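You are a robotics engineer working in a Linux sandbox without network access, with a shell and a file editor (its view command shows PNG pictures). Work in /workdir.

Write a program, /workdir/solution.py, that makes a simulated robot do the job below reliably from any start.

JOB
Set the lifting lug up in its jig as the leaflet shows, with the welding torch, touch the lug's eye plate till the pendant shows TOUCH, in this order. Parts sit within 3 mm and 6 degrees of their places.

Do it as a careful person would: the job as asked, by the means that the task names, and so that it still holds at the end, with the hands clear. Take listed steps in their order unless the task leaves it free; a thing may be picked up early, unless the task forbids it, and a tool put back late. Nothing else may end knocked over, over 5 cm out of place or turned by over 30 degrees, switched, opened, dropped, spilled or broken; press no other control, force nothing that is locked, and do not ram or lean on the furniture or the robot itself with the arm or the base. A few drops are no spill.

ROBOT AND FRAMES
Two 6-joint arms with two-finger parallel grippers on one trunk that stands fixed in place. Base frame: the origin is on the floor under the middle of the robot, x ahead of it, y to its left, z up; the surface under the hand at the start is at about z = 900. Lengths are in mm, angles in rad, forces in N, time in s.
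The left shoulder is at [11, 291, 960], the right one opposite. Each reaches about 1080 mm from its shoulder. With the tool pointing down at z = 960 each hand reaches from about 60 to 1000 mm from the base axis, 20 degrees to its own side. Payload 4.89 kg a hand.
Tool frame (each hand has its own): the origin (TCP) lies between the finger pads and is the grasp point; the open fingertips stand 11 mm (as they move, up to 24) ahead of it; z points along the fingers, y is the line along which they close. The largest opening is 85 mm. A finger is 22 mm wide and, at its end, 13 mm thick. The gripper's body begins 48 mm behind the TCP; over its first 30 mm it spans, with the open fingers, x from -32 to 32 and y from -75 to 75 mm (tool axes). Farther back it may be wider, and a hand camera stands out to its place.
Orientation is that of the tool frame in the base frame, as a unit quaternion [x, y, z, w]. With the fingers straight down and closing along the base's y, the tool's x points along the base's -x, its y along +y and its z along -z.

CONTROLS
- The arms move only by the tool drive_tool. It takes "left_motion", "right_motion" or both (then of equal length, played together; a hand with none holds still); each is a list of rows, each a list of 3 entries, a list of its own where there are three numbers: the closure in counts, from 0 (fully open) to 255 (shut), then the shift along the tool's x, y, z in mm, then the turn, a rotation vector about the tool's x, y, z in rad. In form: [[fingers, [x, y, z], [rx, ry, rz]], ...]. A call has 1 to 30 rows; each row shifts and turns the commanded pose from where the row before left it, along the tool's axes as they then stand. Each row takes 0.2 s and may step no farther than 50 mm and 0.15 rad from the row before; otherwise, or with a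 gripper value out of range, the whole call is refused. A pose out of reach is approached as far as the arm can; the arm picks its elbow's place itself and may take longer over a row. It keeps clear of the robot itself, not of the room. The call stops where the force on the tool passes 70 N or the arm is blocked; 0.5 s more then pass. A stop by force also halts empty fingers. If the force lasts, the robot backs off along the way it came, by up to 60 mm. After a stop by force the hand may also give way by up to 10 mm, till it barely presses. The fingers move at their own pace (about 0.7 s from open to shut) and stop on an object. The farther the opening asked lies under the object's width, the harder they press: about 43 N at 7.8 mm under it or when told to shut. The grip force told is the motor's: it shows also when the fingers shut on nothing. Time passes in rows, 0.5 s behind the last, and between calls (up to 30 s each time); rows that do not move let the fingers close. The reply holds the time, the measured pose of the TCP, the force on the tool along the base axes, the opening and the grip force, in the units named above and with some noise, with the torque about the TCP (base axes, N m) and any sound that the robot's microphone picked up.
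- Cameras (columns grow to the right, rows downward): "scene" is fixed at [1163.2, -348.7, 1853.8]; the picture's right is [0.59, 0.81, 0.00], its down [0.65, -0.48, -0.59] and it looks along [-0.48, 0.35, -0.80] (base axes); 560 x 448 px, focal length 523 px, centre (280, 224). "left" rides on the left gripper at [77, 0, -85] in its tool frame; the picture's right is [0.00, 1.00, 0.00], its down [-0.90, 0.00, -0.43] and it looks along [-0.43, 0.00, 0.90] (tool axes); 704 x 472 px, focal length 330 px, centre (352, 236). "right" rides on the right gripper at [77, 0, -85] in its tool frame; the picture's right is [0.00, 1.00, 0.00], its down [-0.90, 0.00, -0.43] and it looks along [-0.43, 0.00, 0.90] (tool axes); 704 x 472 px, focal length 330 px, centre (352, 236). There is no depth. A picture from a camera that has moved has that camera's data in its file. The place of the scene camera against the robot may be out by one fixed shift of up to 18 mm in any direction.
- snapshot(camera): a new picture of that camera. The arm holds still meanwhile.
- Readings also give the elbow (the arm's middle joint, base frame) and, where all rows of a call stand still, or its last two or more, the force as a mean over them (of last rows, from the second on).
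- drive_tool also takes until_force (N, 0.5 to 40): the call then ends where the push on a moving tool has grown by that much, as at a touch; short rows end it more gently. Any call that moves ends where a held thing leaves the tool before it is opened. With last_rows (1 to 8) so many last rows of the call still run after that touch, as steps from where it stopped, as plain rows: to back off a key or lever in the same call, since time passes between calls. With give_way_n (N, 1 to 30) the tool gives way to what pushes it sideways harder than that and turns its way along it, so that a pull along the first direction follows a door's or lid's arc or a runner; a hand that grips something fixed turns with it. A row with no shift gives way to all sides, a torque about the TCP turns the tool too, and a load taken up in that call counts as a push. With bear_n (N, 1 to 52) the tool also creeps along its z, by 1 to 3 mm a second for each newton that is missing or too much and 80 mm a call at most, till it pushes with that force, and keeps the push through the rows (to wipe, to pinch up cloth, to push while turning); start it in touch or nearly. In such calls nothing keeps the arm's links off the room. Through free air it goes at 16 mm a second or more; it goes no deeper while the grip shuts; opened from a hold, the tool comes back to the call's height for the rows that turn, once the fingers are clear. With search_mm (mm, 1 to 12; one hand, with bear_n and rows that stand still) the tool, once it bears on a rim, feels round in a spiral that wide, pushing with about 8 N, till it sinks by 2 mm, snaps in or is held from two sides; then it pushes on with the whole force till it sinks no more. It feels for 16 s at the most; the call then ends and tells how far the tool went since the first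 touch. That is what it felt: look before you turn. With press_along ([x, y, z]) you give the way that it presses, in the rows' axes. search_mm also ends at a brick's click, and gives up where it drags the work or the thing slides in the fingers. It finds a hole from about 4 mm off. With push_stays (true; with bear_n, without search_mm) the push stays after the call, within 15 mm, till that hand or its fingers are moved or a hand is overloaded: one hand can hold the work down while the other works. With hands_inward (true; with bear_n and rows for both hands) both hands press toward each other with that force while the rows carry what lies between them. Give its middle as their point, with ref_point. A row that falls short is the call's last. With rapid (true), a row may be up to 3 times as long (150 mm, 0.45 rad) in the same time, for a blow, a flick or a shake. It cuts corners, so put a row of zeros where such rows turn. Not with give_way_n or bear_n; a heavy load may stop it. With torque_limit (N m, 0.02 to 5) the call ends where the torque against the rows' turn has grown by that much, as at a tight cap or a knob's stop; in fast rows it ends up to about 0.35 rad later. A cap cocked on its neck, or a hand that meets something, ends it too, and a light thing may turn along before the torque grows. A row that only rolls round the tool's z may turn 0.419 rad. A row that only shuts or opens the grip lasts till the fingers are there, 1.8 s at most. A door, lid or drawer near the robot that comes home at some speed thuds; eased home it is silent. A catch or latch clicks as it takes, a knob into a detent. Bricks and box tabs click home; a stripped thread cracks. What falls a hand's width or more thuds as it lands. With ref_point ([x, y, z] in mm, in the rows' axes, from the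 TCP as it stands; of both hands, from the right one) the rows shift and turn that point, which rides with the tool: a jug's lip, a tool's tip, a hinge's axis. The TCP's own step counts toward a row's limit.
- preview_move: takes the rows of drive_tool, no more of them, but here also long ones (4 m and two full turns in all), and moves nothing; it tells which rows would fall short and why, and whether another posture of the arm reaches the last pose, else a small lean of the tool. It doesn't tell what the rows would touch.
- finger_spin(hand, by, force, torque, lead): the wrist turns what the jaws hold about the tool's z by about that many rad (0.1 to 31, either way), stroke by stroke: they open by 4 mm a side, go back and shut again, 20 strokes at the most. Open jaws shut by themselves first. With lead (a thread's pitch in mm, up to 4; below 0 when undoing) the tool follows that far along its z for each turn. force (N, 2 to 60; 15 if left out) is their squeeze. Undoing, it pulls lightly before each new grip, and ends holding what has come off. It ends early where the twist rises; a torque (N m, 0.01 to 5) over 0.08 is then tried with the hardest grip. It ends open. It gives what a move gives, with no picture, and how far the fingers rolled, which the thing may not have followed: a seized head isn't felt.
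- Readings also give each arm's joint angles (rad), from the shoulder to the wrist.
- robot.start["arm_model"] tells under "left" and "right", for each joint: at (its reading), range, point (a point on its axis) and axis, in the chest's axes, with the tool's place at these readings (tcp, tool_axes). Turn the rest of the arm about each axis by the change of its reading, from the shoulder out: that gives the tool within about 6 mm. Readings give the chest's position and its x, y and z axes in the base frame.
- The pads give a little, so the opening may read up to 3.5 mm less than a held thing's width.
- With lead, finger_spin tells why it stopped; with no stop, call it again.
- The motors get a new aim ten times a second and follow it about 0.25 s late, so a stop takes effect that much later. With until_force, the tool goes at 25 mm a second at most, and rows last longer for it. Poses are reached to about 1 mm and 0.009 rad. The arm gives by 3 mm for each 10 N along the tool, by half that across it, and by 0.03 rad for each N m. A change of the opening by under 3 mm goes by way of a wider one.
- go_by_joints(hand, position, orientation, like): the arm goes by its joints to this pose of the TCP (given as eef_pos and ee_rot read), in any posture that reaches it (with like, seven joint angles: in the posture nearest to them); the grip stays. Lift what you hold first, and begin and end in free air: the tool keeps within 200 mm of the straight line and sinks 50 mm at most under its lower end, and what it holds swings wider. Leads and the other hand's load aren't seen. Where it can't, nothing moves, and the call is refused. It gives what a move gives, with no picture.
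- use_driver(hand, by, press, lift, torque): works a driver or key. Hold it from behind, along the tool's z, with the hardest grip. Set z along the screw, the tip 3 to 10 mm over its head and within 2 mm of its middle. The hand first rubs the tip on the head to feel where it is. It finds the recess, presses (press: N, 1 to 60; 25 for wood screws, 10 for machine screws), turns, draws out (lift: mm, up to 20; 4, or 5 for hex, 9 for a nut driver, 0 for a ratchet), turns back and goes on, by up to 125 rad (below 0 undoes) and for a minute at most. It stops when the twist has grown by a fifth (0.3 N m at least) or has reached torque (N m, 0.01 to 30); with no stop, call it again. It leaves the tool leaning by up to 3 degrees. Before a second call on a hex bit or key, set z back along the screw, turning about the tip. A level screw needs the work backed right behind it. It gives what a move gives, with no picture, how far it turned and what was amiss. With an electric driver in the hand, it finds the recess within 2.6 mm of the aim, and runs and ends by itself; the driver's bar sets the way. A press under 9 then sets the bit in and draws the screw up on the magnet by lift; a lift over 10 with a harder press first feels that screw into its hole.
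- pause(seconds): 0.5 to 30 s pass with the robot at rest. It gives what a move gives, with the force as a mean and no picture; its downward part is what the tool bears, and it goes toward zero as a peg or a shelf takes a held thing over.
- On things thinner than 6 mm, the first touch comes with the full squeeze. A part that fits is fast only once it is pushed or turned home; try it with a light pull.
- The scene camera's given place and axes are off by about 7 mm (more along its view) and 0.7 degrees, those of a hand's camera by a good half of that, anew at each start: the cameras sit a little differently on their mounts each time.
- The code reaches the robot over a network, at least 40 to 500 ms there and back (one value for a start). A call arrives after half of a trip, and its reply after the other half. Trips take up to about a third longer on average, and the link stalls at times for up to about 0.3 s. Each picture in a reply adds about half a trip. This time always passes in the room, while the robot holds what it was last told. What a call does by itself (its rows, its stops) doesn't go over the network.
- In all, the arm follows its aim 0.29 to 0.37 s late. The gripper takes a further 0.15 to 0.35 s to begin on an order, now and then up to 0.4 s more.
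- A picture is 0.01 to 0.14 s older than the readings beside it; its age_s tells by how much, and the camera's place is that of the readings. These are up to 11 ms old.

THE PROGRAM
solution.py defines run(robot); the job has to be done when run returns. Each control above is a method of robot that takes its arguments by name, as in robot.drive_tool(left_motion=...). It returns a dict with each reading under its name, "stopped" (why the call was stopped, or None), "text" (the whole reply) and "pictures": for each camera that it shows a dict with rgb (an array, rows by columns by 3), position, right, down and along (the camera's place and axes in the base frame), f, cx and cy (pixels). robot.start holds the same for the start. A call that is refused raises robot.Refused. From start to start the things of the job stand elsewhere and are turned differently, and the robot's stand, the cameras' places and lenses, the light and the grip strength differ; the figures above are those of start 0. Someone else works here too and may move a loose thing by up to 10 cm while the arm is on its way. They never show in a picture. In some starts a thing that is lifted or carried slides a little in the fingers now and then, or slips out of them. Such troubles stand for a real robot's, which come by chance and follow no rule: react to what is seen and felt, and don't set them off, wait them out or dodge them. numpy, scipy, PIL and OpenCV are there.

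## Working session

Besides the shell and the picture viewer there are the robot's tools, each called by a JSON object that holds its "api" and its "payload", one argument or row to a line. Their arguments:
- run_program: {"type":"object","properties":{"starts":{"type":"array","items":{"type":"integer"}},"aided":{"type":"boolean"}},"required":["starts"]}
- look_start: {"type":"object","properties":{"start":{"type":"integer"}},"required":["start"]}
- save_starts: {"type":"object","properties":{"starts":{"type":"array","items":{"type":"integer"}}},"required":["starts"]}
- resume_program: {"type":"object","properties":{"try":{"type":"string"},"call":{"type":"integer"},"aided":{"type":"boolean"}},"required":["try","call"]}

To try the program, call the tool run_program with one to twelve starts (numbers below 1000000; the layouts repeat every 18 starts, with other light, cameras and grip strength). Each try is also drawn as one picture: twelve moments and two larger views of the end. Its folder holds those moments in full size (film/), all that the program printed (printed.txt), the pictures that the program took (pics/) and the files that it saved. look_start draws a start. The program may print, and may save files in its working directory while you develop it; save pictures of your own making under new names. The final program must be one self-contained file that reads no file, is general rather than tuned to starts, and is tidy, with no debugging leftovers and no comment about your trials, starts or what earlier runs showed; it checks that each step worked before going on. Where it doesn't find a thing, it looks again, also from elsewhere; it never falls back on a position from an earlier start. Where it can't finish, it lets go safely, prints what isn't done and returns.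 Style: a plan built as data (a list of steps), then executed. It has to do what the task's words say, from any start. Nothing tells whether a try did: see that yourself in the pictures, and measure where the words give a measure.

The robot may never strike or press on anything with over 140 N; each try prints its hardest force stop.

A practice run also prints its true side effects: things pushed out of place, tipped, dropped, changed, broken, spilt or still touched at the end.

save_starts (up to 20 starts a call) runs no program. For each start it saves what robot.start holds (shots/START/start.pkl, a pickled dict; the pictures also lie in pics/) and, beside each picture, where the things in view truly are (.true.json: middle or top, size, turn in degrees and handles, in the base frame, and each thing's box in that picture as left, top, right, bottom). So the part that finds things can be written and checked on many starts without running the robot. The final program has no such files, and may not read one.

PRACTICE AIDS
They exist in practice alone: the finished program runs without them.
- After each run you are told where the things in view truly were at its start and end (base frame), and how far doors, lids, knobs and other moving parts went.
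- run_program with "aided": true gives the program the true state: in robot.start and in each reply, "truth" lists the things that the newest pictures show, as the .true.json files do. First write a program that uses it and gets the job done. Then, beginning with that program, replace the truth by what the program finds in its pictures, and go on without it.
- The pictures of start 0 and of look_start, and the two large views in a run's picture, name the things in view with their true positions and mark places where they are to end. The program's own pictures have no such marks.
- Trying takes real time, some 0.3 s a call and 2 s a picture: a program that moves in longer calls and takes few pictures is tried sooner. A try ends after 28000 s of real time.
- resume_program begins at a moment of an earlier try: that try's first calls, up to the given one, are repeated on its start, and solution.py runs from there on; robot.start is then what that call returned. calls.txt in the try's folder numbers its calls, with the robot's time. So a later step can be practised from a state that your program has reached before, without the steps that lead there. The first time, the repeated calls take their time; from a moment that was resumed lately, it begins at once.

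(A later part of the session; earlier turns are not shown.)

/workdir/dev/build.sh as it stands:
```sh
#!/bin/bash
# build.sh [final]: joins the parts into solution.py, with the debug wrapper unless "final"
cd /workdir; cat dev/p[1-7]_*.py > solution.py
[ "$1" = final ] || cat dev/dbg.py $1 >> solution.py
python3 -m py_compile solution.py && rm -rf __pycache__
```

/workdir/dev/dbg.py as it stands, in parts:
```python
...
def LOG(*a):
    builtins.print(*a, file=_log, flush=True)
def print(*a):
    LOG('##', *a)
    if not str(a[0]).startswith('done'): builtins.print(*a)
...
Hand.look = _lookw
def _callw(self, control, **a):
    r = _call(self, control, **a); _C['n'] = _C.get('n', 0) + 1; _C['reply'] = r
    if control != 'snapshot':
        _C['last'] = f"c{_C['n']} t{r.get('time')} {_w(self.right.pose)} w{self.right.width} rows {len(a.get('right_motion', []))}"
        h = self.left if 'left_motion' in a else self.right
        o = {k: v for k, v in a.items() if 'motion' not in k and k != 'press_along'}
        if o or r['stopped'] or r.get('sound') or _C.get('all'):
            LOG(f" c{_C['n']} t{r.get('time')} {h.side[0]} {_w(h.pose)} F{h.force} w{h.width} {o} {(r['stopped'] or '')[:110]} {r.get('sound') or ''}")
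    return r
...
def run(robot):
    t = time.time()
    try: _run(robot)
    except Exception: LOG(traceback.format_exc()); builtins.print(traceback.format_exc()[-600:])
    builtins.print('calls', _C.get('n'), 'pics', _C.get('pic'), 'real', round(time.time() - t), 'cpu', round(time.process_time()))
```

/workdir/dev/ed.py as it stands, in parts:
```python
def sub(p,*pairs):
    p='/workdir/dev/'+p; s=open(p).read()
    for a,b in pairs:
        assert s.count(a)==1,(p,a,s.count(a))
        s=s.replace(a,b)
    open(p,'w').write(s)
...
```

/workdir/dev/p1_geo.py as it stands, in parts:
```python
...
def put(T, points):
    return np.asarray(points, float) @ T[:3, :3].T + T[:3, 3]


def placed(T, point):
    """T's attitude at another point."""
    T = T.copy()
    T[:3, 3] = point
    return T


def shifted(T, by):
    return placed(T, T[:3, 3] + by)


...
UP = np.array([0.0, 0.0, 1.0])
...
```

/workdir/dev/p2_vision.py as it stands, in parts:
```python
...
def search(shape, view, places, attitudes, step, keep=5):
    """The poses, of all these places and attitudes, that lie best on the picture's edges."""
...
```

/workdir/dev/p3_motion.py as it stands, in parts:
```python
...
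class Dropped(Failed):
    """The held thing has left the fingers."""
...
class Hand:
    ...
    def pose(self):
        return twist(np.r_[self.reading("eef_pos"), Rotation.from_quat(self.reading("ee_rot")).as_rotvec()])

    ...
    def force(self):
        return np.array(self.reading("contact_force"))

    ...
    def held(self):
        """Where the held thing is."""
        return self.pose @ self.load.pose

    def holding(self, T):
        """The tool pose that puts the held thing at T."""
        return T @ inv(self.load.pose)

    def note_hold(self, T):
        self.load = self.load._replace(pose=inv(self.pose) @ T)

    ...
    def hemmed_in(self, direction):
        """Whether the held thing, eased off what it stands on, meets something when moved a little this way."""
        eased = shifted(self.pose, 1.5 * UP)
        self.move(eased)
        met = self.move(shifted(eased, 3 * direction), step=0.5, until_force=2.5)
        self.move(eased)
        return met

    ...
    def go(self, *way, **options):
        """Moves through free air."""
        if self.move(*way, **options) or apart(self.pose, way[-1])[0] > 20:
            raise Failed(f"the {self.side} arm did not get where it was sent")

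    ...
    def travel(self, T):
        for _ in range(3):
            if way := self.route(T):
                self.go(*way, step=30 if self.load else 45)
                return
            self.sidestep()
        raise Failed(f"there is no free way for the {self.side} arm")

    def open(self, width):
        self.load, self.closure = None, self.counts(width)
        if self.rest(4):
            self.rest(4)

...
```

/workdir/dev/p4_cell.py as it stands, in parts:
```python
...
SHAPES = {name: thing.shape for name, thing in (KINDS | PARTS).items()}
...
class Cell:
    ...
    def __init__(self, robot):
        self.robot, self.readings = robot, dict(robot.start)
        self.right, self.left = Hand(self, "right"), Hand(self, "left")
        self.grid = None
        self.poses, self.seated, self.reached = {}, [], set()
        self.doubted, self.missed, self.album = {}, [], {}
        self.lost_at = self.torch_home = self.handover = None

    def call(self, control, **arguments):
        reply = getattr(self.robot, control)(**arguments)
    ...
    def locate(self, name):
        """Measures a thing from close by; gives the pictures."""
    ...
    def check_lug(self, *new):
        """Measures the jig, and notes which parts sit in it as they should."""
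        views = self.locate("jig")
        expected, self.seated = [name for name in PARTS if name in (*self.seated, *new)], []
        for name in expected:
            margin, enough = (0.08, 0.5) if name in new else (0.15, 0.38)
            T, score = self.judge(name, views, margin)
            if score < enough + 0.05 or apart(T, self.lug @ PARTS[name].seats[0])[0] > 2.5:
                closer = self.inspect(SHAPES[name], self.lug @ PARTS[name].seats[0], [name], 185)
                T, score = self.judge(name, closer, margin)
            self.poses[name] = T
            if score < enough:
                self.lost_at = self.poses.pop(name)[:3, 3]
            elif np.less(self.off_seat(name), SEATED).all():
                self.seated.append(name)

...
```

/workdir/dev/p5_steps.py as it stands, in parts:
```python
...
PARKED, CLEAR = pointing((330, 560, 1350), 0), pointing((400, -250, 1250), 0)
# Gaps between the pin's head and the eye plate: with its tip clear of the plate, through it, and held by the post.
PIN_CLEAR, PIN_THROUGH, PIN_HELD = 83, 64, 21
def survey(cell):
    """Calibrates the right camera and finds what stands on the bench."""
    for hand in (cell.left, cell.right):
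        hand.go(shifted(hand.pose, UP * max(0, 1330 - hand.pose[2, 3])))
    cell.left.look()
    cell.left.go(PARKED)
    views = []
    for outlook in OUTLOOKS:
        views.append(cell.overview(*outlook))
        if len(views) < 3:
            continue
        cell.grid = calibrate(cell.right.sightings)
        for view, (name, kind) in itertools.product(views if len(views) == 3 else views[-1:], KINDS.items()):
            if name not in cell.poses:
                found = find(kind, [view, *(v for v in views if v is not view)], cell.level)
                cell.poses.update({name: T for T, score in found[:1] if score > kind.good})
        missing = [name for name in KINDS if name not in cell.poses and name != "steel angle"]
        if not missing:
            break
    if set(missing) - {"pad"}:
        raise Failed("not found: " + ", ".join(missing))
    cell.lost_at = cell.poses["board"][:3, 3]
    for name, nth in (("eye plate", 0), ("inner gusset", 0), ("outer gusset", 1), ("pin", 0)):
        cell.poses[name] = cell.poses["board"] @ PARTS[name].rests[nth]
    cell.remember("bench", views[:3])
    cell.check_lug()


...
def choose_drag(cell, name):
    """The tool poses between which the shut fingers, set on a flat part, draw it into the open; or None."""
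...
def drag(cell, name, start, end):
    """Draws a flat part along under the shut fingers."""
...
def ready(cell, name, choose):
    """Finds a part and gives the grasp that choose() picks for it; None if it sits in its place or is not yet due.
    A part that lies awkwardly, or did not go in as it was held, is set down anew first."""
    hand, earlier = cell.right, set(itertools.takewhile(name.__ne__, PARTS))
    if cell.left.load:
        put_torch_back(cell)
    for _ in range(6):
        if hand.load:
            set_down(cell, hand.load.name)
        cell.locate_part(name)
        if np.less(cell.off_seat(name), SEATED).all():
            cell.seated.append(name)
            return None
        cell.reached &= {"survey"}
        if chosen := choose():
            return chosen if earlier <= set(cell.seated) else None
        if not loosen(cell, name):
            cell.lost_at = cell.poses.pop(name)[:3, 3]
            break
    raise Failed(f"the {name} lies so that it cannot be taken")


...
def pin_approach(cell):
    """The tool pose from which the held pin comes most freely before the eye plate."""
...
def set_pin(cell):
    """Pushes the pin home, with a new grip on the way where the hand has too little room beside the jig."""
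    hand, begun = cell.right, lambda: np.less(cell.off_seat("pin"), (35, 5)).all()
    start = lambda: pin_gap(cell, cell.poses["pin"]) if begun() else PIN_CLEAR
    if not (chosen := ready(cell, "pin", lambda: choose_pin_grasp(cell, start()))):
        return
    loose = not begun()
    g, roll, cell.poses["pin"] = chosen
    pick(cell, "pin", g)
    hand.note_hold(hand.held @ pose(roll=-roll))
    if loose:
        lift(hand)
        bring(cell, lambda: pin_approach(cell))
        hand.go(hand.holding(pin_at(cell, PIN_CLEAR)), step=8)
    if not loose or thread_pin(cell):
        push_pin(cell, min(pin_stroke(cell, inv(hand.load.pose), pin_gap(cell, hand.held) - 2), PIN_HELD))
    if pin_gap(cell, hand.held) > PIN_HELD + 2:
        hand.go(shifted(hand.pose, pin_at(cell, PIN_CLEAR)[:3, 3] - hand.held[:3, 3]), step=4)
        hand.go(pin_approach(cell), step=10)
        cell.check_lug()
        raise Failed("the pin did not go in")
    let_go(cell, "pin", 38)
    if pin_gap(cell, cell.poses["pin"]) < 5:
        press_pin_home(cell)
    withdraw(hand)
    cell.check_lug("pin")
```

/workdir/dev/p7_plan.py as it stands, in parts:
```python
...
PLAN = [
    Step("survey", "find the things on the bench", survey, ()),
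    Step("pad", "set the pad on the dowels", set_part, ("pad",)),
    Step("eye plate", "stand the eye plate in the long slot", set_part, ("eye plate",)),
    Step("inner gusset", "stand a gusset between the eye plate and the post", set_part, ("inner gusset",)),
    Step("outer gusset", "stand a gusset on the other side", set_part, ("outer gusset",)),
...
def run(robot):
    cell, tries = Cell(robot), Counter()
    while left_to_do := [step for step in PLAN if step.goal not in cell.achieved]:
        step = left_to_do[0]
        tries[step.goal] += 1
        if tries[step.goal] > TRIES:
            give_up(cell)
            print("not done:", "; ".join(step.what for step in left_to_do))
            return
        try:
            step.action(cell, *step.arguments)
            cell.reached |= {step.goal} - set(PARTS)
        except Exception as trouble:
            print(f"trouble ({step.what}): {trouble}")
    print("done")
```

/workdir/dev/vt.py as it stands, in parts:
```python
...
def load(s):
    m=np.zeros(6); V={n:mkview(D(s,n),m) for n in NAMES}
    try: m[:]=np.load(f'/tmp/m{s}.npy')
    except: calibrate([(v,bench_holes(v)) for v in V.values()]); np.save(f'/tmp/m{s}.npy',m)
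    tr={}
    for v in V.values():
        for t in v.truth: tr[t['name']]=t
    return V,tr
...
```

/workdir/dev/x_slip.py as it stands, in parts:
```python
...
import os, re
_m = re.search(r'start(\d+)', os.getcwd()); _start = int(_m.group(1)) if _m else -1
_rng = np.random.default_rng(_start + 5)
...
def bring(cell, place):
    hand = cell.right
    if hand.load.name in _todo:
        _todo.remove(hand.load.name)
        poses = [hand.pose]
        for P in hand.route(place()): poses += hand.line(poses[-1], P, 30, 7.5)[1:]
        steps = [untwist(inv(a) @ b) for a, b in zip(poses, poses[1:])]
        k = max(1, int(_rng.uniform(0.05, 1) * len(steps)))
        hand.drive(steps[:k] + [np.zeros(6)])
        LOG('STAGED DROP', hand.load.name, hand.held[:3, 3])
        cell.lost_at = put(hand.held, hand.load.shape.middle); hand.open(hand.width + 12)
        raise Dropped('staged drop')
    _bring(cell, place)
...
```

View /tmp/o.png

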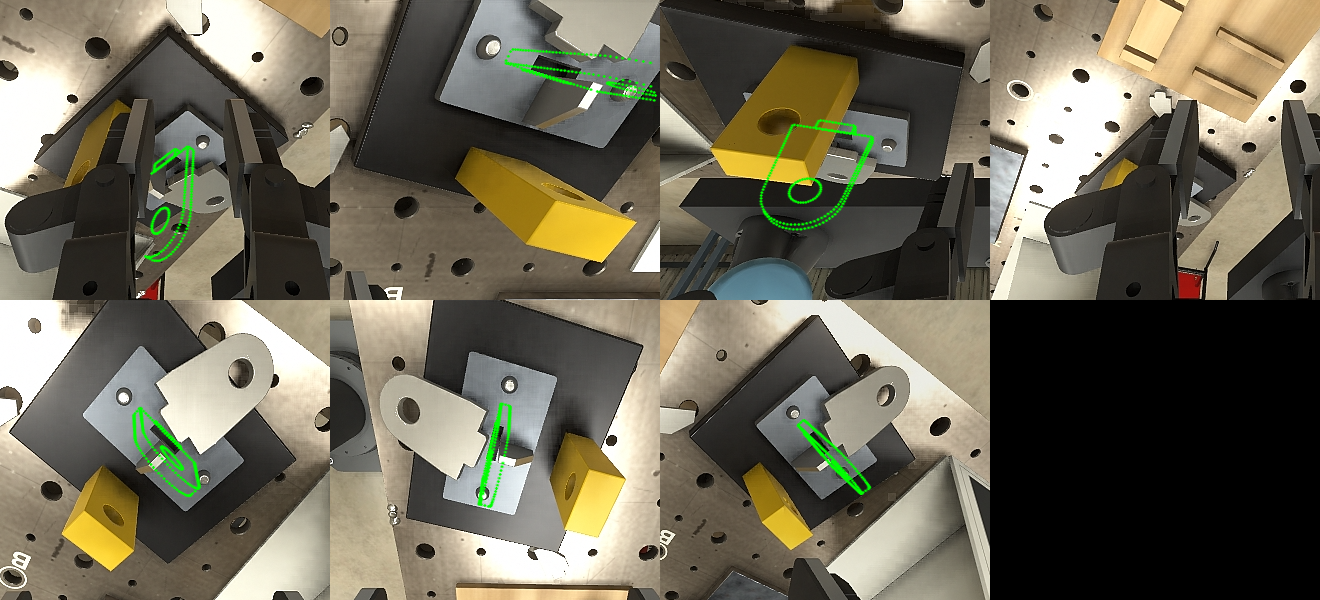

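```bash
cd /workdir; cat > /tmp/e.py <<'E'
exec(open('dev/ed.py').read())
sub('p3_motion.py',("eased = shifted(self.pose, 1.5 * UP)","eased = shifted(self.pose, (1.2 + 0.3 * np.clip(self.force[2], 1, 10)) * UP)"))
sub('p4_cell.py',
("""        self.lost_at = self.torch_home = self.handover = None
""","""        self.lost_at = self.torch_home = self.handover = None
        self.troubled = False
"""),
("""        views = self.locate("jig")
        expected, self.seated =""","""        views, self.troubled = self.locate("jig"), False
        expected, self.seated ="""))
sub('p5_steps.py',
("""        if chosen := choose():
            return chosen if""","""        if chosen := choose():
            if cell.troubled:
                cell.check_lug()
            return chosen if"""),
("""        hand.go(pin_approach(cell), step=10)
        cell.check_lug()
        raise""","""        hand.go(pin_approach(cell), step=10)
        raise"""))
sub('p7_plan.py',("""        except Exception as trouble:
""","""        except Exception as trouble:
            cell.troubled = True
"""))
sub('dbg.py',("""def _callw(self, control, **a):
""","""_T0 = time.time()
class _Cap(BaseException): pass
def _callw(self, control, **a):
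    if time.time() - _T0 > 2500: raise _Cap()
"""),
("    except Exception: LOG(traceback.format_exc());","    except _Cap: builtins.print('CUT OFF by the practice time cap')\n    except Exception: LOG(traceback.format_exc());"))
E
python3 /tmp/e.py
cat > dev/x_test.py <<'E'
# dev hook: 5000.. spoil the pin's measured hold; 6000.. drop a part and force a drag
import os, re
_m = re.search(r'start(\d+)', os.getcwd()); _start = int(_m.group(1)) if _m else -1
_off = [[(0, -2.5), (0, 2.5), (2.5, 0), (0, -4), (-1.8, -1.8)][_start % 5]] if 5000 <= _start < 6000 else []
_thread2 = thread_pin
def thread_pin(cell):
    if _off:
        LOG('STAGED OFFSET', _off); cell.right.note_hold(cell.right.held @ pose(0, *_off.pop()))
    return _thread2(cell)
if _off: PLAN[:] = PLAN[:6]
_todo = [['eye plate'], ['inner gusset']][_start % 2] if 6000 <= _start < 7000 else []
_force = list(_todo)
_bring = bring
def bring(cell, place):
    hand = cell.right
    if hand.load.name in _todo:
        _todo.remove(hand.load.name)
        spot = put(cell.poses['board'], [-40, 85 + 28, 0])
        hand.travel(hand.holding(placed(hand.held, np.r_[spot[:2], cell.level + 45]) @ pose(roll=15)))
        LOG('STAGED DROP', hand.load.name, hand.held[:3, 3])
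        cell.lost_at = put(hand.held, hand.load.shape.middle); hand.open(hand.width + 20)
        raise Dropped('staged drop')
    _bring(cell, place)
_loosen = loosen
def loosen(cell, name):
    if _force and (stroke := choose_drag(cell, name)):
        _force.clear(); LOG('STAGED DRAG from', put(cell.poses[name], SHAPES[name].middle)); drag(cell, name, *stroke); return True
    return _loosen(cell, name)
if _todo: PLAN[:] = PLAN[:max(i for i, s in enumerate(PLAN) if s.goal in _todo) + 1]
E
dev/build.sh dev/x_test.py; grep -h "^calls" runs/03[6-8]*/printed.txt | awk '{print $6}' | sort -n | tr '\n' ' '
```

```text
615 786 921 935 937 944 975 1002 1011 1024 1049 1080 1120 1127 1129 1161 1164 1190 1204 1262 1274 1442 1605 1781 3276 8609 
```

{"api": "run_program", "payload": {
  "starts": [5055,5001,5002,5003,5004,6000,6001,6003]
}}

```text
start 5055: the program ran to its end; ended at 414 s after 174 calls; force stops 0; side effects: none; picture: runs/040_start5055/film.png
truly, at the start (base frame, mm): lug jig middle [437.0, 101.0, 946.0], turned 177.0 degrees; slotted pad middle [427.0, -94.0, 920.0], turned -89.0 degrees; eye plate middle [483.0, -205.0, 949.0], turned -90.0 degrees; gusset middle [483.0, -52.0, 929.0], turned 0.0 degrees; gusset middle [483.0, -112.0, 929.0], turned 0.0 degrees; locating pin middle [411.0, -214.0, 930.0], turned -90.0 degrees; welding torch middle [804.0, 188.0, 917.0], turned 118.0 degrees; arc enable button middle [582.0, -224.0, 961.0], slid to -0.0 (shut 0.0, open 2.0); parts board middle [435.0, -150.0, 915.0], turned -90.0 degrees; voltage trim knob middle [622.0, -214.0, 971.0], turned to -0.0 degrees (shut -90.0, open 90.0); clear button middle [583.0, -259.0, 963.0], slid to -0.0 (shut 0.0, open 2.0); leaflet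 middle [435.0, 455.0, 1033.0], turned -90.0 degrees; gas test button middle [585.0, -294.0, 961.0], slid to -0.0 (shut 0.0, open 2.0); pendant power switch middle [662.0, -214.0, 964.0], turned to 12.0 degrees (shut -12.0, open 12.0); steel base plate middle [590.0, 253.0, 905.0], turned -90.0 degrees; upright steel tab middle [632.0, 245.0, 929.0], turned -90.0 degrees
truly, at the end (base frame, mm): lug jig middle [437.0, 101.0, 946.0], turned 177.0 degrees; slotted pad middle [438.0, 111.0, 920.0], turned -3.0 degrees; eye plate middle [438.0, 111.0, 955.0], turned -3.0 degrees; gusset middle [438.0, 126.0, 936.0], turned 87.0 degrees; gusset middle [437.0, 96.0, 936.0], turned -93.0 degrees; locating pin middle [437.0, 86.0, 972.0], turned 177.0 degrees; welding torch middle [804.0, 188.0, 917.0], turned 118.0 degrees; steel base plate middle [590.0, 253.0, 905.0], turned -90.0 degrees; upright steel tab middle [632.0, 245.0, 929.0], turned -90.0 degrees; parts board middle [434.0, -150.0, 915.0], turned -89.0 degrees; red welding magnet middle [680.0, 282.0, 943.0], turned 0.0 degrees; short stop pin middle [579.0, 370.0, 910.0], turned -90.0 degrees; torch nozzle middle [737.0, 47.0, 917.0], turned 118.0 degrees; leaflet middle [435.0, 455.0, 1033.0], turned -90.0 degrees; arc enable button middle [582.0, -224.0, 961.0], slid to -0.0 (shut 0.0, open 2.0); voltage trim knob middle [622.0, -214.0, 971.0], turned to -0.0 degrees (shut -90.0, open 90.0)
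truly, parts that move: arc enable button slides from 0 (shut) to 2 (open) mm: -0 at the start, -0 to -0 on the way, -0 at the end; voltage trim knob turns from -90 (shut) to 90 (open) degrees: -0 at the start, -0 to -0 on the way, -0 at the end; clear button slides from 0 (shut) to 2 (open) mm: -0 at the start, -0 to -0 on the way, -0 at the end; gas test button slides from 0 (shut) to 2 (open) mm: -0 at the start, -0 to -0 on the way, -0 at the end; pendant power switch turns from -12 (shut) to 12 (open) degrees: 12 at the start, 12 to 12 on the way, 12 at the end; wire jog button slides from 0 (shut) to 2 (open) mm: -0 at the start, -0 to -0 on the way, -0 at the end; jog direction switch turns from -12 (shut) to 12 (open) degrees: -12 at the start, -12 to -12 on the way, -12 at the end; emergency stop button slides from 0 (shut) to 5 (open) mm: 0 at the start, 0 to 0 on the way, 0 at the end
calls 174 pics 37 real 672 cpu 96

start 5001: the program ran to its end; ended at 533 s after 201 calls; force stops 0; side effects: none; picture: runs/040_start5001/film.png
truly, at the start (base frame, mm): lug jig middle [437.0, 101.0, 946.0], turned 177.0 degrees; slotted pad middle [427.0, -94.0, 920.0], turned -90.0 degrees; eye plate middle [483.0, -205.0, 949.0], turned -90.0 degrees; gusset middle [483.0, -52.0, 929.0], turned 0.0 degrees; gusset middle [483.0, -112.0, 929.0], turned 0.0 degrees; locating pin middle [411.0, -215.0, 930.0], turned -90.0 degrees; welding torch middle [804.0, 188.0, 917.0], turned 118.0 degrees; upright steel tab middle [632.0, 245.0, 929.0], turned -90.0 degrees; red welding magnet middle [680.0, 282.0, 943.0], turned 0.0 degrees; steel base plate middle [591.0, 253.0, 905.0], turned -90.0 degrees; short stop pin middle [579.0, 370.0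, 910.0], turned -90.0 degrees; leaflet middle [435.0, 455.0, 1033.0], turned -90.0 degrees; arc enable button middle [582.0, -224.0, 961.0], slid to -0.0 (shut 0.0, open 2.0); clear button middle [583.0, -259.0, 963.0], slid to -0.0 (shut 0.0, open 2.0); voltage trim knob middle [622.0, -214.0, 971.0], turned to -0.0 degrees (shut -90.0, open 90.0); gas test button middle [585.0, -294.0, 961.0], slid to -0.0 (shut 0.0, open 2.0)
truly, at the end (base frame, mm): lug jig middle [437.0, 101.0, 946.0], turned 177.0 degrees; slotted pad middle [438.0, 111.0, 920.0], turned -3.0 degrees; eye plate middle [438.0, 111.0, 955.0], turned 177.0 degrees; gusset middle [438.0, 126.0, 936.0], turned 87.0 degrees; gusset middle [437.0, 95.0, 936.0], turned -93.0 degrees; locating pin middle [436.0, 86.0, 972.0], turned 177.0 degrees; welding torch middle [804.0, 188.0, 917.0], turned 118.0 degrees; steel base plate middle [591.0, 253.0, 905.0], turned -90.0 degrees; upright steel tab middle [632.0, 245.0, 929.0], turned -90.0 degrees; parts board middle [435.0, -150.0, 915.0], turned -90.0 degrees; red welding magnet middle [680.0, 282.0, 943.0], turned 0.0 degrees; short stop pin middle [579.0, 370.0, 910.0], turned -90.0 degrees; torch nozzle middle [737.0, 46.0, 917.0], turned 118.0 degrees; leaflet middle [435.0, 455.0, 1033.0], turned -90.0 degrees; voltage trim knob middle [622.0, -214.0, 971.0], turned to -0.0 degrees (shut -90.0, open 90.0); torch trigger middle [814.0, 191.0, 917.0], turned to -0.0 degrees (shut 0.0, open 9.0)
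truly, parts that move: arc enable button slides from 0 (shut) to 2 (open) mm: -0 at the start, -0 to -0 on the way, -0 at the end; clear button slides from 0 (shut) to 2 (open) mm: -0 at the start, -0 to -0 on the way, -0 at the end; voltage trim knob turns from -90 (shut) to 90 (open) degrees: -0 at the start, -0 to -0 on the way, -0 at the end; gas test button slides from 0 (shut) to 2 (open) mm: -0 at the start, -0 to -0 on the way, -0 at the end; wire jog button slides from 0 (shut) to 2 (open) mm: -0 at the start, -0 to -0 on the way, -0 at the end; pendant power switch turns from -12 (shut) to 12 (open) degrees: 12 at the start, 12 to 12 on the way, 12 at the end; jog direction switch turns from -12 (shut) to 12 (open) degrees: -12 at the start, -12 to -12 on the way, -12 at the end; emergency stop button slides from 0 (shut) to 5 (open) mm: 0 at the start, 0 to 0 on the way, 0 at the end
calls 201 pics 37 real 842 cpu 125

start 5002: the program ran to its end; ended at 522 s after 211 calls; force stops 0; side effects: none; picture: runs/040_start5002/film.png
truly, at the start (base frame, mm): lug jig middle [425.0, 4.0, 946.0], turned 88.0 degrees; slotted pad middle [352.0, -150.0, 918.0], turned -75.0 degrees; eye plate middle [483.0, -305.0, 949.0], turned -90.0 degrees; gusset middle [483.0, -152.0, 929.0], turned 0.0 degrees; gusset middle [483.0, -212.0, 929.0], turned 0.0 degrees; locating pin middle [411.0, -315.0, 930.0], turned -90.0 degrees; welding torch middle [804.0, 88.0, 917.0], turned 118.0 degrees; arc enable button middle [582.0, -324.0, 961.0], slid to -0.0 (shut 0.0, open 2.0); voltage trim knob middle [622.0, -314.0, 971.0], turned to -0.0 degrees (shut -90.0, open 90.0); clear button middle [583.0, -359.0, 963.0], slid to -0.0 (shut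 0.0, open 2.0); gas test button middle [585.0, -394.0, 961.0], slid to -0.0 (shut 0.0, open 2.0); pendant power switch middle [662.0, -314.0, 964.0], turned to 12.0 degrees (shut -12.0, open 12.0); upright steel tab middle [632.0, 145.0, 929.0], turned -90.0 degrees; leaflet middle [435.0, 355.0, 1033.0], turned -90.0 degrees; steel base plate middle [591.0, 153.0, 905.0], turned -90.0 degrees; parts board middle [435.0, -250.0, 915.0], turned -90.0 degrees
truly, at the end (base frame, mm): lug jig middle [425.0, 4.0, 946.0], turned 88.0 degrees; slotted pad middle [435.0, 4.0, 920.0], turned 88.0 degrees; eye plate middle [435.0, 4.0, 955.0], turned 88.0 degrees; gusset middle [450.0, 4.0, 936.0], turned -2.0 degrees; gusset middle [420.0, 5.0, 936.0], turned 178.0 degrees; locating pin middle [410.0, 5.0, 972.0], turned 88.0 degrees; welding torch middle [804.0, 88.0, 917.0], turned 118.0 degrees; steel base plate middle [591.0, 153.0, 905.0], turned -90.0 degrees; upright steel tab middle [632.0, 145.0, 929.0], turned -90.0 degrees; parts board middle [435.0, -249.0, 915.0], turned -90.0 degrees; red welding magnet middle [680.0, 182.0, 943.0], turned 0.0 degrees; short stop pin middle [579.0, 270.0, 910.0], turned -90.0 degrees; leaflet middle [435.0, 355.0, 1033.0], turned -90.0 degrees; torch nozzle middle [737.0, -54.0, 917.0], turned 118.0 degrees; arc enable button middle [582.0, -324.0, 961.0], slid to -0.0 (shut 0.0, open 2.0); voltage trim knob middle [622.0, -314.0, 971.0], turned to -0.0 degrees (shut -90.0, open 90.0)
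truly, parts that move: arc enable button slides from 0 (shut) to 2 (open) mm: -0 at the start, -0 to -0 on the way, -0 at the end; voltage trim knob turns from -90 (shut) to 90 (open) degrees: -0 at the start, -0 to -0 on the way, -0 at the end; clear button slides from 0 (shut) to 2 (open) mm: -0 at the start, -0 to -0 on the way, -0 at the end; gas test button slides from 0 (shut) to 2 (open) mm: -0 at the start, -0 to -0 on the way, -0 at the end; pendant power switch turns from -12 (shut) to 12 (open) degrees: 12 at the start, 12 to 12 on the way, 12 at the end; wire jog button slides from 0 (shut) to 2 (open) mm: -0 at the start, -0 to -0 on the way, -0 at the end; jog direction switch turns from -12 (shut) to 12 (open) degrees: -12 at the start, -12 to -12 on the way, -12 at the end; emergency stop button slides from 0 (shut) to 5 (open) mm: 0 at the start, 0 to 0 on the way, 0 at the end
calls 211 pics 37 real 814 cpu 84

start 5003: the program ran to its end; ended at 630 s after 280 calls; force stops 0; side effects: none; picture: runs/040_start5003/film.png
truly, at the start (base frame, mm): lug jig middle [501.0, 117.0, 946.0], turned -105.0 degrees; slotted pad middle [457.0, -118.0, 918.0], turned -111.0 degrees; eye plate middle [583.0, -205.0, 949.0], turned -90.0 degrees; gusset middle [583.0, -52.0, 929.0], turned 0.0 degrees; gusset middle [583.0, -112.0, 929.0], turned 0.0 degrees; locating pin middle [511.0, -214.0, 930.0], turned -90.0 degrees; welding torch middle [904.0, 188.0, 917.0], turned 118.0 degrees; parts board middle [535.0, -150.0, 915.0], turned -90.0 degrees; arc enable button middle [682.0, -224.0, 961.0], slid to -0.0 (shut 0.0, open 2.0); clear button middle [683.0, -259.0, 963.0], slid to -0.0 (shut 0.0, open 2.0); voltage trim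 knob middle [722.0, -214.0, 971.0], turned to -0.0 degrees (shut -90.0, open 90.0); gas test button middle [685.0, -294.0, 961.0], slid to -0.0 (shut 0.0, open 2.0); leaflet middle [535.0, 455.0, 1033.0], turned -90.0 degrees; wire jog button middle [686.0, -329.0, 961.0], slid to -0.0 (shut 0.0, open 2.0); pendant power switch middle [762.0, -214.0, 964.0], turned to 12.0 degrees (shut -12.0, open 12.0); control pendant middle [731.0, -275.0, 933.0], turned -88.0 degrees
truly, at the end (base frame, mm): lug jig middle [501.0, 117.0, 946.0], turned -105.0 degrees; slotted pad middle [491.0, 120.0, 920.0], turned -105.0 degrees; eye plate middle [491.0, 120.0, 955.0], turned -104.0 degrees; gusset middle [477.0, 124.0, 936.0], turned 166.0 degrees; gusset middle [506.0, 116.0, 936.0], turned -15.0 degrees; locating pin middle [515.0, 114.0, 972.0], turned -104.0 degrees; welding torch middle [904.0, 188.0, 917.0], turned 118.0 degrees; steel base plate middle [690.0, 253.0, 905.0], turned -90.0 degrees; upright steel tab middle [732.0, 245.0, 929.0], turned -90.0 degrees; parts board middle [535.0, -149.0, 915.0], turned -90.0 degrees; leaflet middle [535.0, 455.0, 1033.0], turned -90.0 degrees; short stop pin middle [679.0, 370.0, 910.0], turned -90.0 degrees; red welding magnet middle [780.0, 282.0, 943.0], turned 0.0 degrees; torch nozzle middle [837.0, 47.0, 917.0], turned 118.0 degrees; arc enable button middle [682.0, -224.0, 961.0], slid to -0.0 (shut 0.0, open 2.0); voltage trim knob middle [722.0, -214.0, 971.0], turned to -0.0 degrees (shut -90.0, open 90.0)
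truly, parts that move: arc enable button slides from 0 (shut) to 2 (open) mm: -0 at the start, -0 to -0 on the way, -0 at the end; clear button slides from 0 (shut) to 2 (open) mm: -0 at the start, -0 to -0 on the way, -0 at the end; voltage trim knob turns from -90 (shut) to 90 (open) degrees: -0 at the start, -0 to -0 on the way, -0 at the end; gas test button slides from 0 (shut) to 2 (open) mm: -0 at the start, -0 to -0 on the way, -0 at the end; wire jog button slides from 0 (shut) to 2 (open) mm: -0 at the start, -0 to -0 on the way, -0 at the end; pendant power switch turns from -12 (shut) to 12 (open) degrees: 12 at the start, 12 to 12 on the way, 12 at the end; jog direction switch turns from -12 (shut) to 12 (open) degrees: -12 at the start, -12 to -12 on the way, -12 at the end; emergency stop button slides from 0 (shut) to 5 (open) mm: 0 at the start, 0 to 0 on the way, 0 at the end
trouble (stand a gusset on the other side): the right hand did not catch hold
trouble (push the pin through the eye plate and the post): the pin did not go in
calls 280 pics 49 real 994 cpu 99

start 5004: the program ran to its end; ended at 495 s after 212 calls; force stops 0; side effects: none; picture: runs/040_start5004/film.png
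truly, at the start (base frame, mm): lug jig middle [435.0, 15.0, 946.0], turned -90.0 degrees; slotted pad middle [390.0, -227.0, 918.0], turned -76.0 degrees; eye plate middle [483.0, -305.0, 949.0], turned -90.0 degrees; gusset middle [483.0, -152.0, 929.0], turned 0.0 degrees; gusset middle [483.0, -212.0, 929.0], turned 0.0 degrees; locating pin middle [411.0, -314.0, 930.0], turned -90.0 degrees; welding torch middle [804.0, 88.0, 917.0], turned 118.0 degrees; clear button middle [583.0, -359.0, 963.0], slid to -0.0 (shut 0.0, open 2.0); arc enable button middle [582.0, -324.0, 961.0], slid to -0.0 (shut 0.0, open 2.0); gas test button middle [585.0, -394.0, 961.0], slid to -0.0 (shut 0.0, open 2.0); voltage trim knob middle [622.0, -314.0, 971.0], turned to -0.0 degrees (shut -90.0, open 90.0); wire jog button middle [586.0, -429.0, 961.0], slid to -0.0 (shut 0.0, open 2.0); jog direction switch middle [627.0, -430.0, 964.0], turned to -12.0 degrees (shut -12.0, open 12.0); emergency stop button middle [662.0, -429.0, 979.0], slid to 0.0 (shut 0.0, open 5.0); pendant power switch middle [662.0, -314.0, 964.0], turned to 12.0 degrees (shut -12.0, open 12.0); control pendant middle [631.0, -375.0, 933.0], turned -88.0 degrees
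truly, at the end (base frame, mm): lug jig middle [435.0, 15.0, 946.0], turned -90.0 degrees; slotted pad middle [425.0, 15.0, 920.0], turned 90.0 degrees; eye plate middle [425.0, 15.0, 955.0], turned 90.0 degrees; gusset middle [410.0, 15.0, 936.0], turned 180.0 degrees; gusset middle [440.0, 15.0, 936.0], turned 0.0 degrees; locating pin middle [450.0, 16.0, 972.0], turned -91.0 degrees; welding torch middle [804.0, 88.0, 917.0], turned 118.0 degrees; steel base plate middle [590.0, 153.0, 905.0], turned -90.0 degrees; upright steel tab middle [632.0, 145.0, 929.0], turned -90.0 degrees; parts board middle [435.0, -250.0, 915.0], turned -90.0 degrees; red welding magnet middle [680.0, 182.0, 943.0], turned 0.0 degrees; short stop pin middle [579.0, 270.0, 910.0], turned -90.0 degrees; torch nozzle middle [737.0, -53.0, 917.0], turned 118.0 degrees; leaflet middle [433.0, 355.0, 1033.0], turned -89.0 degrees; arc enable button middle [582.0, -324.0, 961.0], slid to -0.0 (shut 0.0, open 2.0); voltage trim knob middle [622.0, -314.0, 971.0], turned to -0.0 degrees (shut -90.0, open 90.0)
truly, parts that move: clear button slides from 0 (shut) to 2 (open) mm: -0 at the start, -0 to -0 on the way, -0 at the end; arc enable button slides from 0 (shut) to 2 (open) mm: -0 at the start, -0 to -0 on the way, -0 at the end; gas test button slides from 0 (shut) to 2 (open) mm: -0 at the start, -0 to -0 on the way, -0 at the end; voltage trim knob turns from -90 (shut) to 90 (open) degrees: -0 at the start, -0 to -0 on the way, -0 at the end; wire jog button slides from 0 (shut) to 2 (open) mm: -0 at the start, -0 to -0 on the way, -0 at the end; jog direction switch turns from -12 (shut) to 12 (open) degrees: -12 at the start, -12 to -12 on the way, -12 at the end; emergency stop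 button slides from 0 (shut) to 5 (open) mm: 0 at the start, 0 to 0 on the way, 0 at the end; pendant power switch turns from -12 (shut) to 12 (open) degrees: 12 at the start, 12 to 12 on the way, 12 at the end
calls 212 pics 37 real 774 cpu 83

start 6000: the program ran to its end; ended at 532 s after 192 calls; force stops 0; side effects: none; picture: runs/040_start6000/film.png
truly, at the start (base frame, mm): lug jig middle [545.0, 154.0, 946.0], turned 117.0 degrees; slotted pad middle [472.0, -17.0, 920.0], turned 92.0 degrees; eye plate middle [583.0, -155.0, 949.0], turned -90.0 degrees; gusset middle [583.0, -2.0, 929.0], turned 0.0 degrees; gusset middle [583.0, -62.0, 929.0], turned 0.0 degrees; locating pin middle [511.0, -165.0, 930.0], turned -90.0 degrees; welding torch middle [904.0, 238.0, 917.0], turned 118.0 degrees; parts board middle [535.0, -100.0, 915.0], turned -90.0 degrees; leaflet middle [535.0, 505.0, 1033.0], turned -90.0 degrees; arc enable button middle [682.0, -174.0, 961.0], slid to -0.0 (shut 0.0, open 2.0); clear button middle [683.0, -209.0, 963.0], slid to -0.0 (shut 0.0, open 2.0); gas test button middle [685.0, -244.0, 961.0], slid to -0.0 (shut 0.0, open 2.0); voltage trim knob middle [722.0, -164.0, 971.0], turned to -0.0 degrees (shut -90.0, open 90.0); steel base plate middle [691.0, 303.0, 905.0], turned -90.0 degrees; wire jog button middle [686.0, -279.0, 961.0], slid to -0.0 (shut 0.0, open 2.0); upright steel tab middle [732.0, 295.0, 929.0], turned -90.0 degrees
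truly, at the end (base frame, mm): lug jig middle [545.0, 154.0, 946.0], turned 117.0 degrees; slotted pad middle [554.0, 159.0, 920.0], turned 117.0 degrees; eye plate middle [554.0, 159.0, 955.0], turned 117.0 degrees; gusset middle [583.0, -2.0, 929.0], turned 0.0 degrees; gusset middle [583.0, -62.0, 929.0], turned 0.0 degrees; locating pin middle [511.0, -165.0, 930.0], turned -90.0 degrees; welding torch middle [904.0, 238.0, 917.0], turned 118.0 degrees; steel base plate middle [691.0, 303.0, 905.0], turned -90.0 degrees; upright steel tab middle [732.0, 295.0, 929.0], turned -90.0 degrees; parts board middle [535.0, -100.0, 915.0], turned -90.0 degrees; red welding magnet middle [780.0, 332.0, 943.0], turned 0.0 degrees; short stop pin middle [679.0, 420.0, 910.0], turned -90.0 degrees; torch nozzle middle [837.0, 96.0, 917.0], turned 118.0 degrees; leaflet middle [535.0, 505.0, 1033.0], turned -90.0 degrees; arc enable button middle [682.0, -174.0, 961.0], slid to -0.0 (shut 0.0, open 2.0); voltage trim knob middle [722.0, -164.0, 971.0], turned to -0.0 degrees (shut -90.0, open 90.0)
truly, parts that move: arc enable button slides from 0 (shut) to 2 (open) mm: -0 at the start, -0 to -0 on the way, -0 at the end; clear button slides from 0 (shut) to 2 (open) mm: -0 at the start, -0 to -0 on the way, -0 at the end; gas test button slides from 0 (shut) to 2 (open) mm: -0 at the start, -0 to -0 on the way, -0 at the end; voltage trim knob turns from -90 (shut) to 90 (open) degrees: -0 at the start, -0 to -0 on the way, -0 at the end; wire jog button slides from 0 (shut) to 2 (open) mm: -0 at the start, -0 to -0 on the way, -0 at the end; jog direction switch turns from -12 (shut) to 12 (open) degrees: -12 at the start, -12 to -12 on the way, -12 at the end; pendant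 power switch turns from -12 (shut) to 12 (open) degrees: 12 at the start, 12 to 12 on the way, 12 at the end; emergency stop button slides from 0 (shut) to 5 (open) mm: 0 at the start, 0 to 0 on the way, 0 at the end
trouble (stand the eye plate in the long slot): staged drop
calls 192 pics 47 real 833 cpu 138

start 6001: the program ran to its end; ended at 619 s after 244 calls; force stops 0; side effects: none; picture: runs/040_start6001/film.png
truly, at the start (base frame, mm): lug jig middle [467.0, 39.0, 946.0], turned 165.0 degrees; slotted pad middle [410.0, -163.0, 920.0], turned -43.0 degrees; eye plate middle [533.0, -305.0, 949.0], turned -90.0 degrees; gusset middle [533.0, -152.0, 929.0], turned 0.0 degrees; gusset middle [533.0, -212.0, 929.0], turned 0.0 degrees; locating pin middle [461.0, -315.0, 930.0], turned -90.0 degrees; welding torch middle [854.0, 88.0, 917.0], turned 118.0 degrees; clear button middle [633.0, -359.0, 963.0], slid to -0.0 (shut 0.0, open 2.0); arc enable button middle [632.0, -324.0, 961.0], slid to -0.0 (shut 0.0, open 2.0); voltage trim knob middle [672.0, -314.0, 971.0], turned to -0.0 degrees (shut -90.0, open 90.0); gas test button middle [635.0, -394.0, 961.0], slid to -0.0 (shut 0.0, open 2.0); wire jog button middle [636.0, -429.0, 961.0], slid to -0.0 (shut 0.0, open 2.0); jog direction switch middle [677.0, -431.0, 964.0], turned to -12.0 degrees (shut -12.0, open 12.0); pendant power switch middle [712.0, -314.0, 964.0], turned to 12.0 degrees (shut -12.0, open 12.0); emergency stop button middle [712.0, -429.0, 979.0], slid to 0.0 (shut 0.0, open 5.0); control pendant middle [681.0, -375.0, 933.0], turned -88.0 degrees
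truly, at the end (base frame, mm): lug jig middle [467.0, 39.0, 946.0], turned 165.0 degrees; slotted pad middle [470.0, 49.0, 920.0], turned -15.0 degrees; eye plate middle [470.0, 49.0, 955.0], turned -15.0 degrees; gusset middle [533.0, -152.0, 929.0], turned 0.0 degrees; gusset middle [466.0, 35.0, 936.0], turned -105.0 degrees; locating pin middle [461.0, -315.0, 930.0], turned -90.0 degrees; welding torch middle [854.0, 88.0, 917.0], turned 118.0 degrees; steel base plate middle [641.0, 153.0, 905.0], turned -90.0 degrees; upright steel tab middle [682.0, 145.0, 929.0], turned -90.0 degrees; red welding magnet middle [730.0, 182.0, 943.0], turned 0.0 degrees; short stop pin middle [629.0, 270.0, 910.0], turned -90.0 degrees; leaflet middle [485.0, 355.0, 1033.0], turned -90.0 degrees; parts board middle [485.0, -250.0, 915.0], turned -90.0 degrees; torch nozzle middle [787.0, -54.0, 917.0], turned 118.0 degrees; torch trigger middle [864.0, 91.0, 917.0], turned to -0.0 degrees (shut 0.0, open 9.0); arc enable button middle [632.0, -324.0, 961.0], slid to -0.0 (shut 0.0, open 2.0)
truly, parts that move: clear button slides from 0 (shut) to 2 (open) mm: -0 at the start, -0 to -0 on the way, -0 at the end; arc enable button slides from 0 (shut) to 2 (open) mm: -0 at the start, -0 to -0 on the way, -0 at the end; voltage trim knob turns from -90 (shut) to 90 (open) degrees: -0 at the start, -0 to -0 on the way, -0 at the end; gas test button slides from 0 (shut) to 2 (open) mm: -0 at the start, -0 to -0 on the way, -0 at the end; wire jog button slides from 0 (shut) to 2 (open) mm: -0 at the start, -0 to -0 on the way, -0 at the end; jog direction switch turns from -12 (shut) to 12 (open) degrees: -12 at the start, -12 to -12 on the way, -12 at the end; pendant power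 switch turns from -12 (shut) to 12 (open) degrees: 12 at the start, 12 to 12 on the way, 12 at the end; emergency stop button slides from 0 (shut) to 5 (open) mm: 0 at the start, 0 to 0 on the way, 0 at the end
trouble (stand a gusset between the eye plate and the post): staged drop
calls 244 pics 58 real 933 cpu 133

start 6003: the program ran to its end; ended at 678 s after 230 calls; force stops 0; side effects: none; picture: runs/040_start6003/film.png
truly, at the start (base frame, mm): lug jig middle [525.0, 140.0, 946.0], turned 14.0 degrees; slotted pad middle [473.0, -64.0, 920.0], turned -108.0 degrees; eye plate middle [583.0, -205.0, 949.0], turned -90.0 degrees; gusset middle [583.0, -52.0, 929.0], turned 0.0 degrees; gusset middle [583.0, -112.0, 929.0], turned 0.0 degrees; locating pin middle [511.0, -214.0, 930.0], turned -90.0 degrees; welding torch middle [904.0, 188.0, 917.0], turned 118.0 degrees; leaflet middle [535.0, 455.0, 1033.0], turned -90.0 degrees; steel base plate middle [690.0, 253.0, 905.0], turned -90.0 degrees; upright steel tab middle [732.0, 245.0, 929.0], turned -90.0 degrees; short stop pin middle [679.0, 370.0, 910.0], turned -90.0 degrees; parts board middle [535.0, -150.0, 915.0], turned -90.0 degrees; red welding magnet middle [780.0, 282.0, 943.0], turned 0.0 degrees; arc enable button middle [682.0, -224.0, 961.0], slid to -0.0 (shut 0.0, open 2.0); clear button middle [683.0, -259.0, 963.0], slid to -0.0 (shut 0.0, open 2.0); voltage trim knob middle [722.0, -214.0, 971.0], turned to -0.0 degrees (shut -90.0, open 90.0)
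truly, at the end (base frame, mm): lug jig middle [525.0, 140.0, 946.0], turned 14.0 degrees; slotted pad middle [527.0, 130.0, 920.0], turned -166.0 degrees; eye plate middle [527.0, 130.0, 955.0], turned 14.0 degrees; gusset middle [583.0, -52.0, 929.0], turned 0.0 degrees; gusset middle [524.0, 145.0, 936.0], turned 104.0 degrees; locating pin middle [512.0, -214.0, 930.0], turned -90.0 degrees; welding torch middle [904.0, 188.0, 917.0], turned 118.0 degrees; steel base plate middle [690.0, 253.0, 905.0], turned -90.0 degrees; upright steel tab middle [732.0, 245.0, 929.0], turned -90.0 degrees; parts board middle [536.0, -150.0, 915.0], turned -90.0 degrees; red welding magnet middle [780.0, 282.0, 943.0], turned 0.0 degrees; short stop pin middle [679.0, 370.0, 910.0], turned -90.0 degrees; leaflet middle [535.0, 455.0, 1033.0], turned -90.0 degrees; torch nozzle middle [837.0, 47.0, 917.0], turned 118.0 degrees; arc enable button middle [682.0, -224.0, 961.0], slid to -0.0 (shut 0.0, open 2.0); voltage trim knob middle [722.0, -214.0, 971.0], turned to -0.0 degrees (shut -90.0, open 90.0)
truly, parts that move: arc enable button slides from 0 (shut) to 2 (open) mm: -0 at the start, -0 to -0 on the way, -0 at the end; clear button slides from 0 (shut) to 2 (open) mm: -0 at the start, -0 to -0 on the way, -0 at the end; voltage trim knob turns from -90 (shut) to 90 (open) degrees: -0 at the start, -0 to -0 on the way, -0 at the end; gas test button slides from 0 (shut) to 2 (open) mm: -0 at the start, -0 to -0 on the way, -0 at the end; wire jog button slides from 0 (shut) to 2 (open) mm: -0 at the start, -0 to -0 on the way, -0 at the end; pendant power switch turns from -12 (shut) to 12 (open) degrees: 12 at the start, 12 to 12 on the way, 12 at the end; jog direction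 switch turns from -12 (shut) to 12 (open) degrees: -12 at the start, -12 to -12 on the way, -12 at the end; emergency stop button slides from 0 (shut) to 5 (open) mm: 0 at the start, 0 to 0 on the way, 0 at the end
trouble (stand a gusset between the eye plate and the post): staged drop
calls 230 pics 53 real 1007 cpu 187
```

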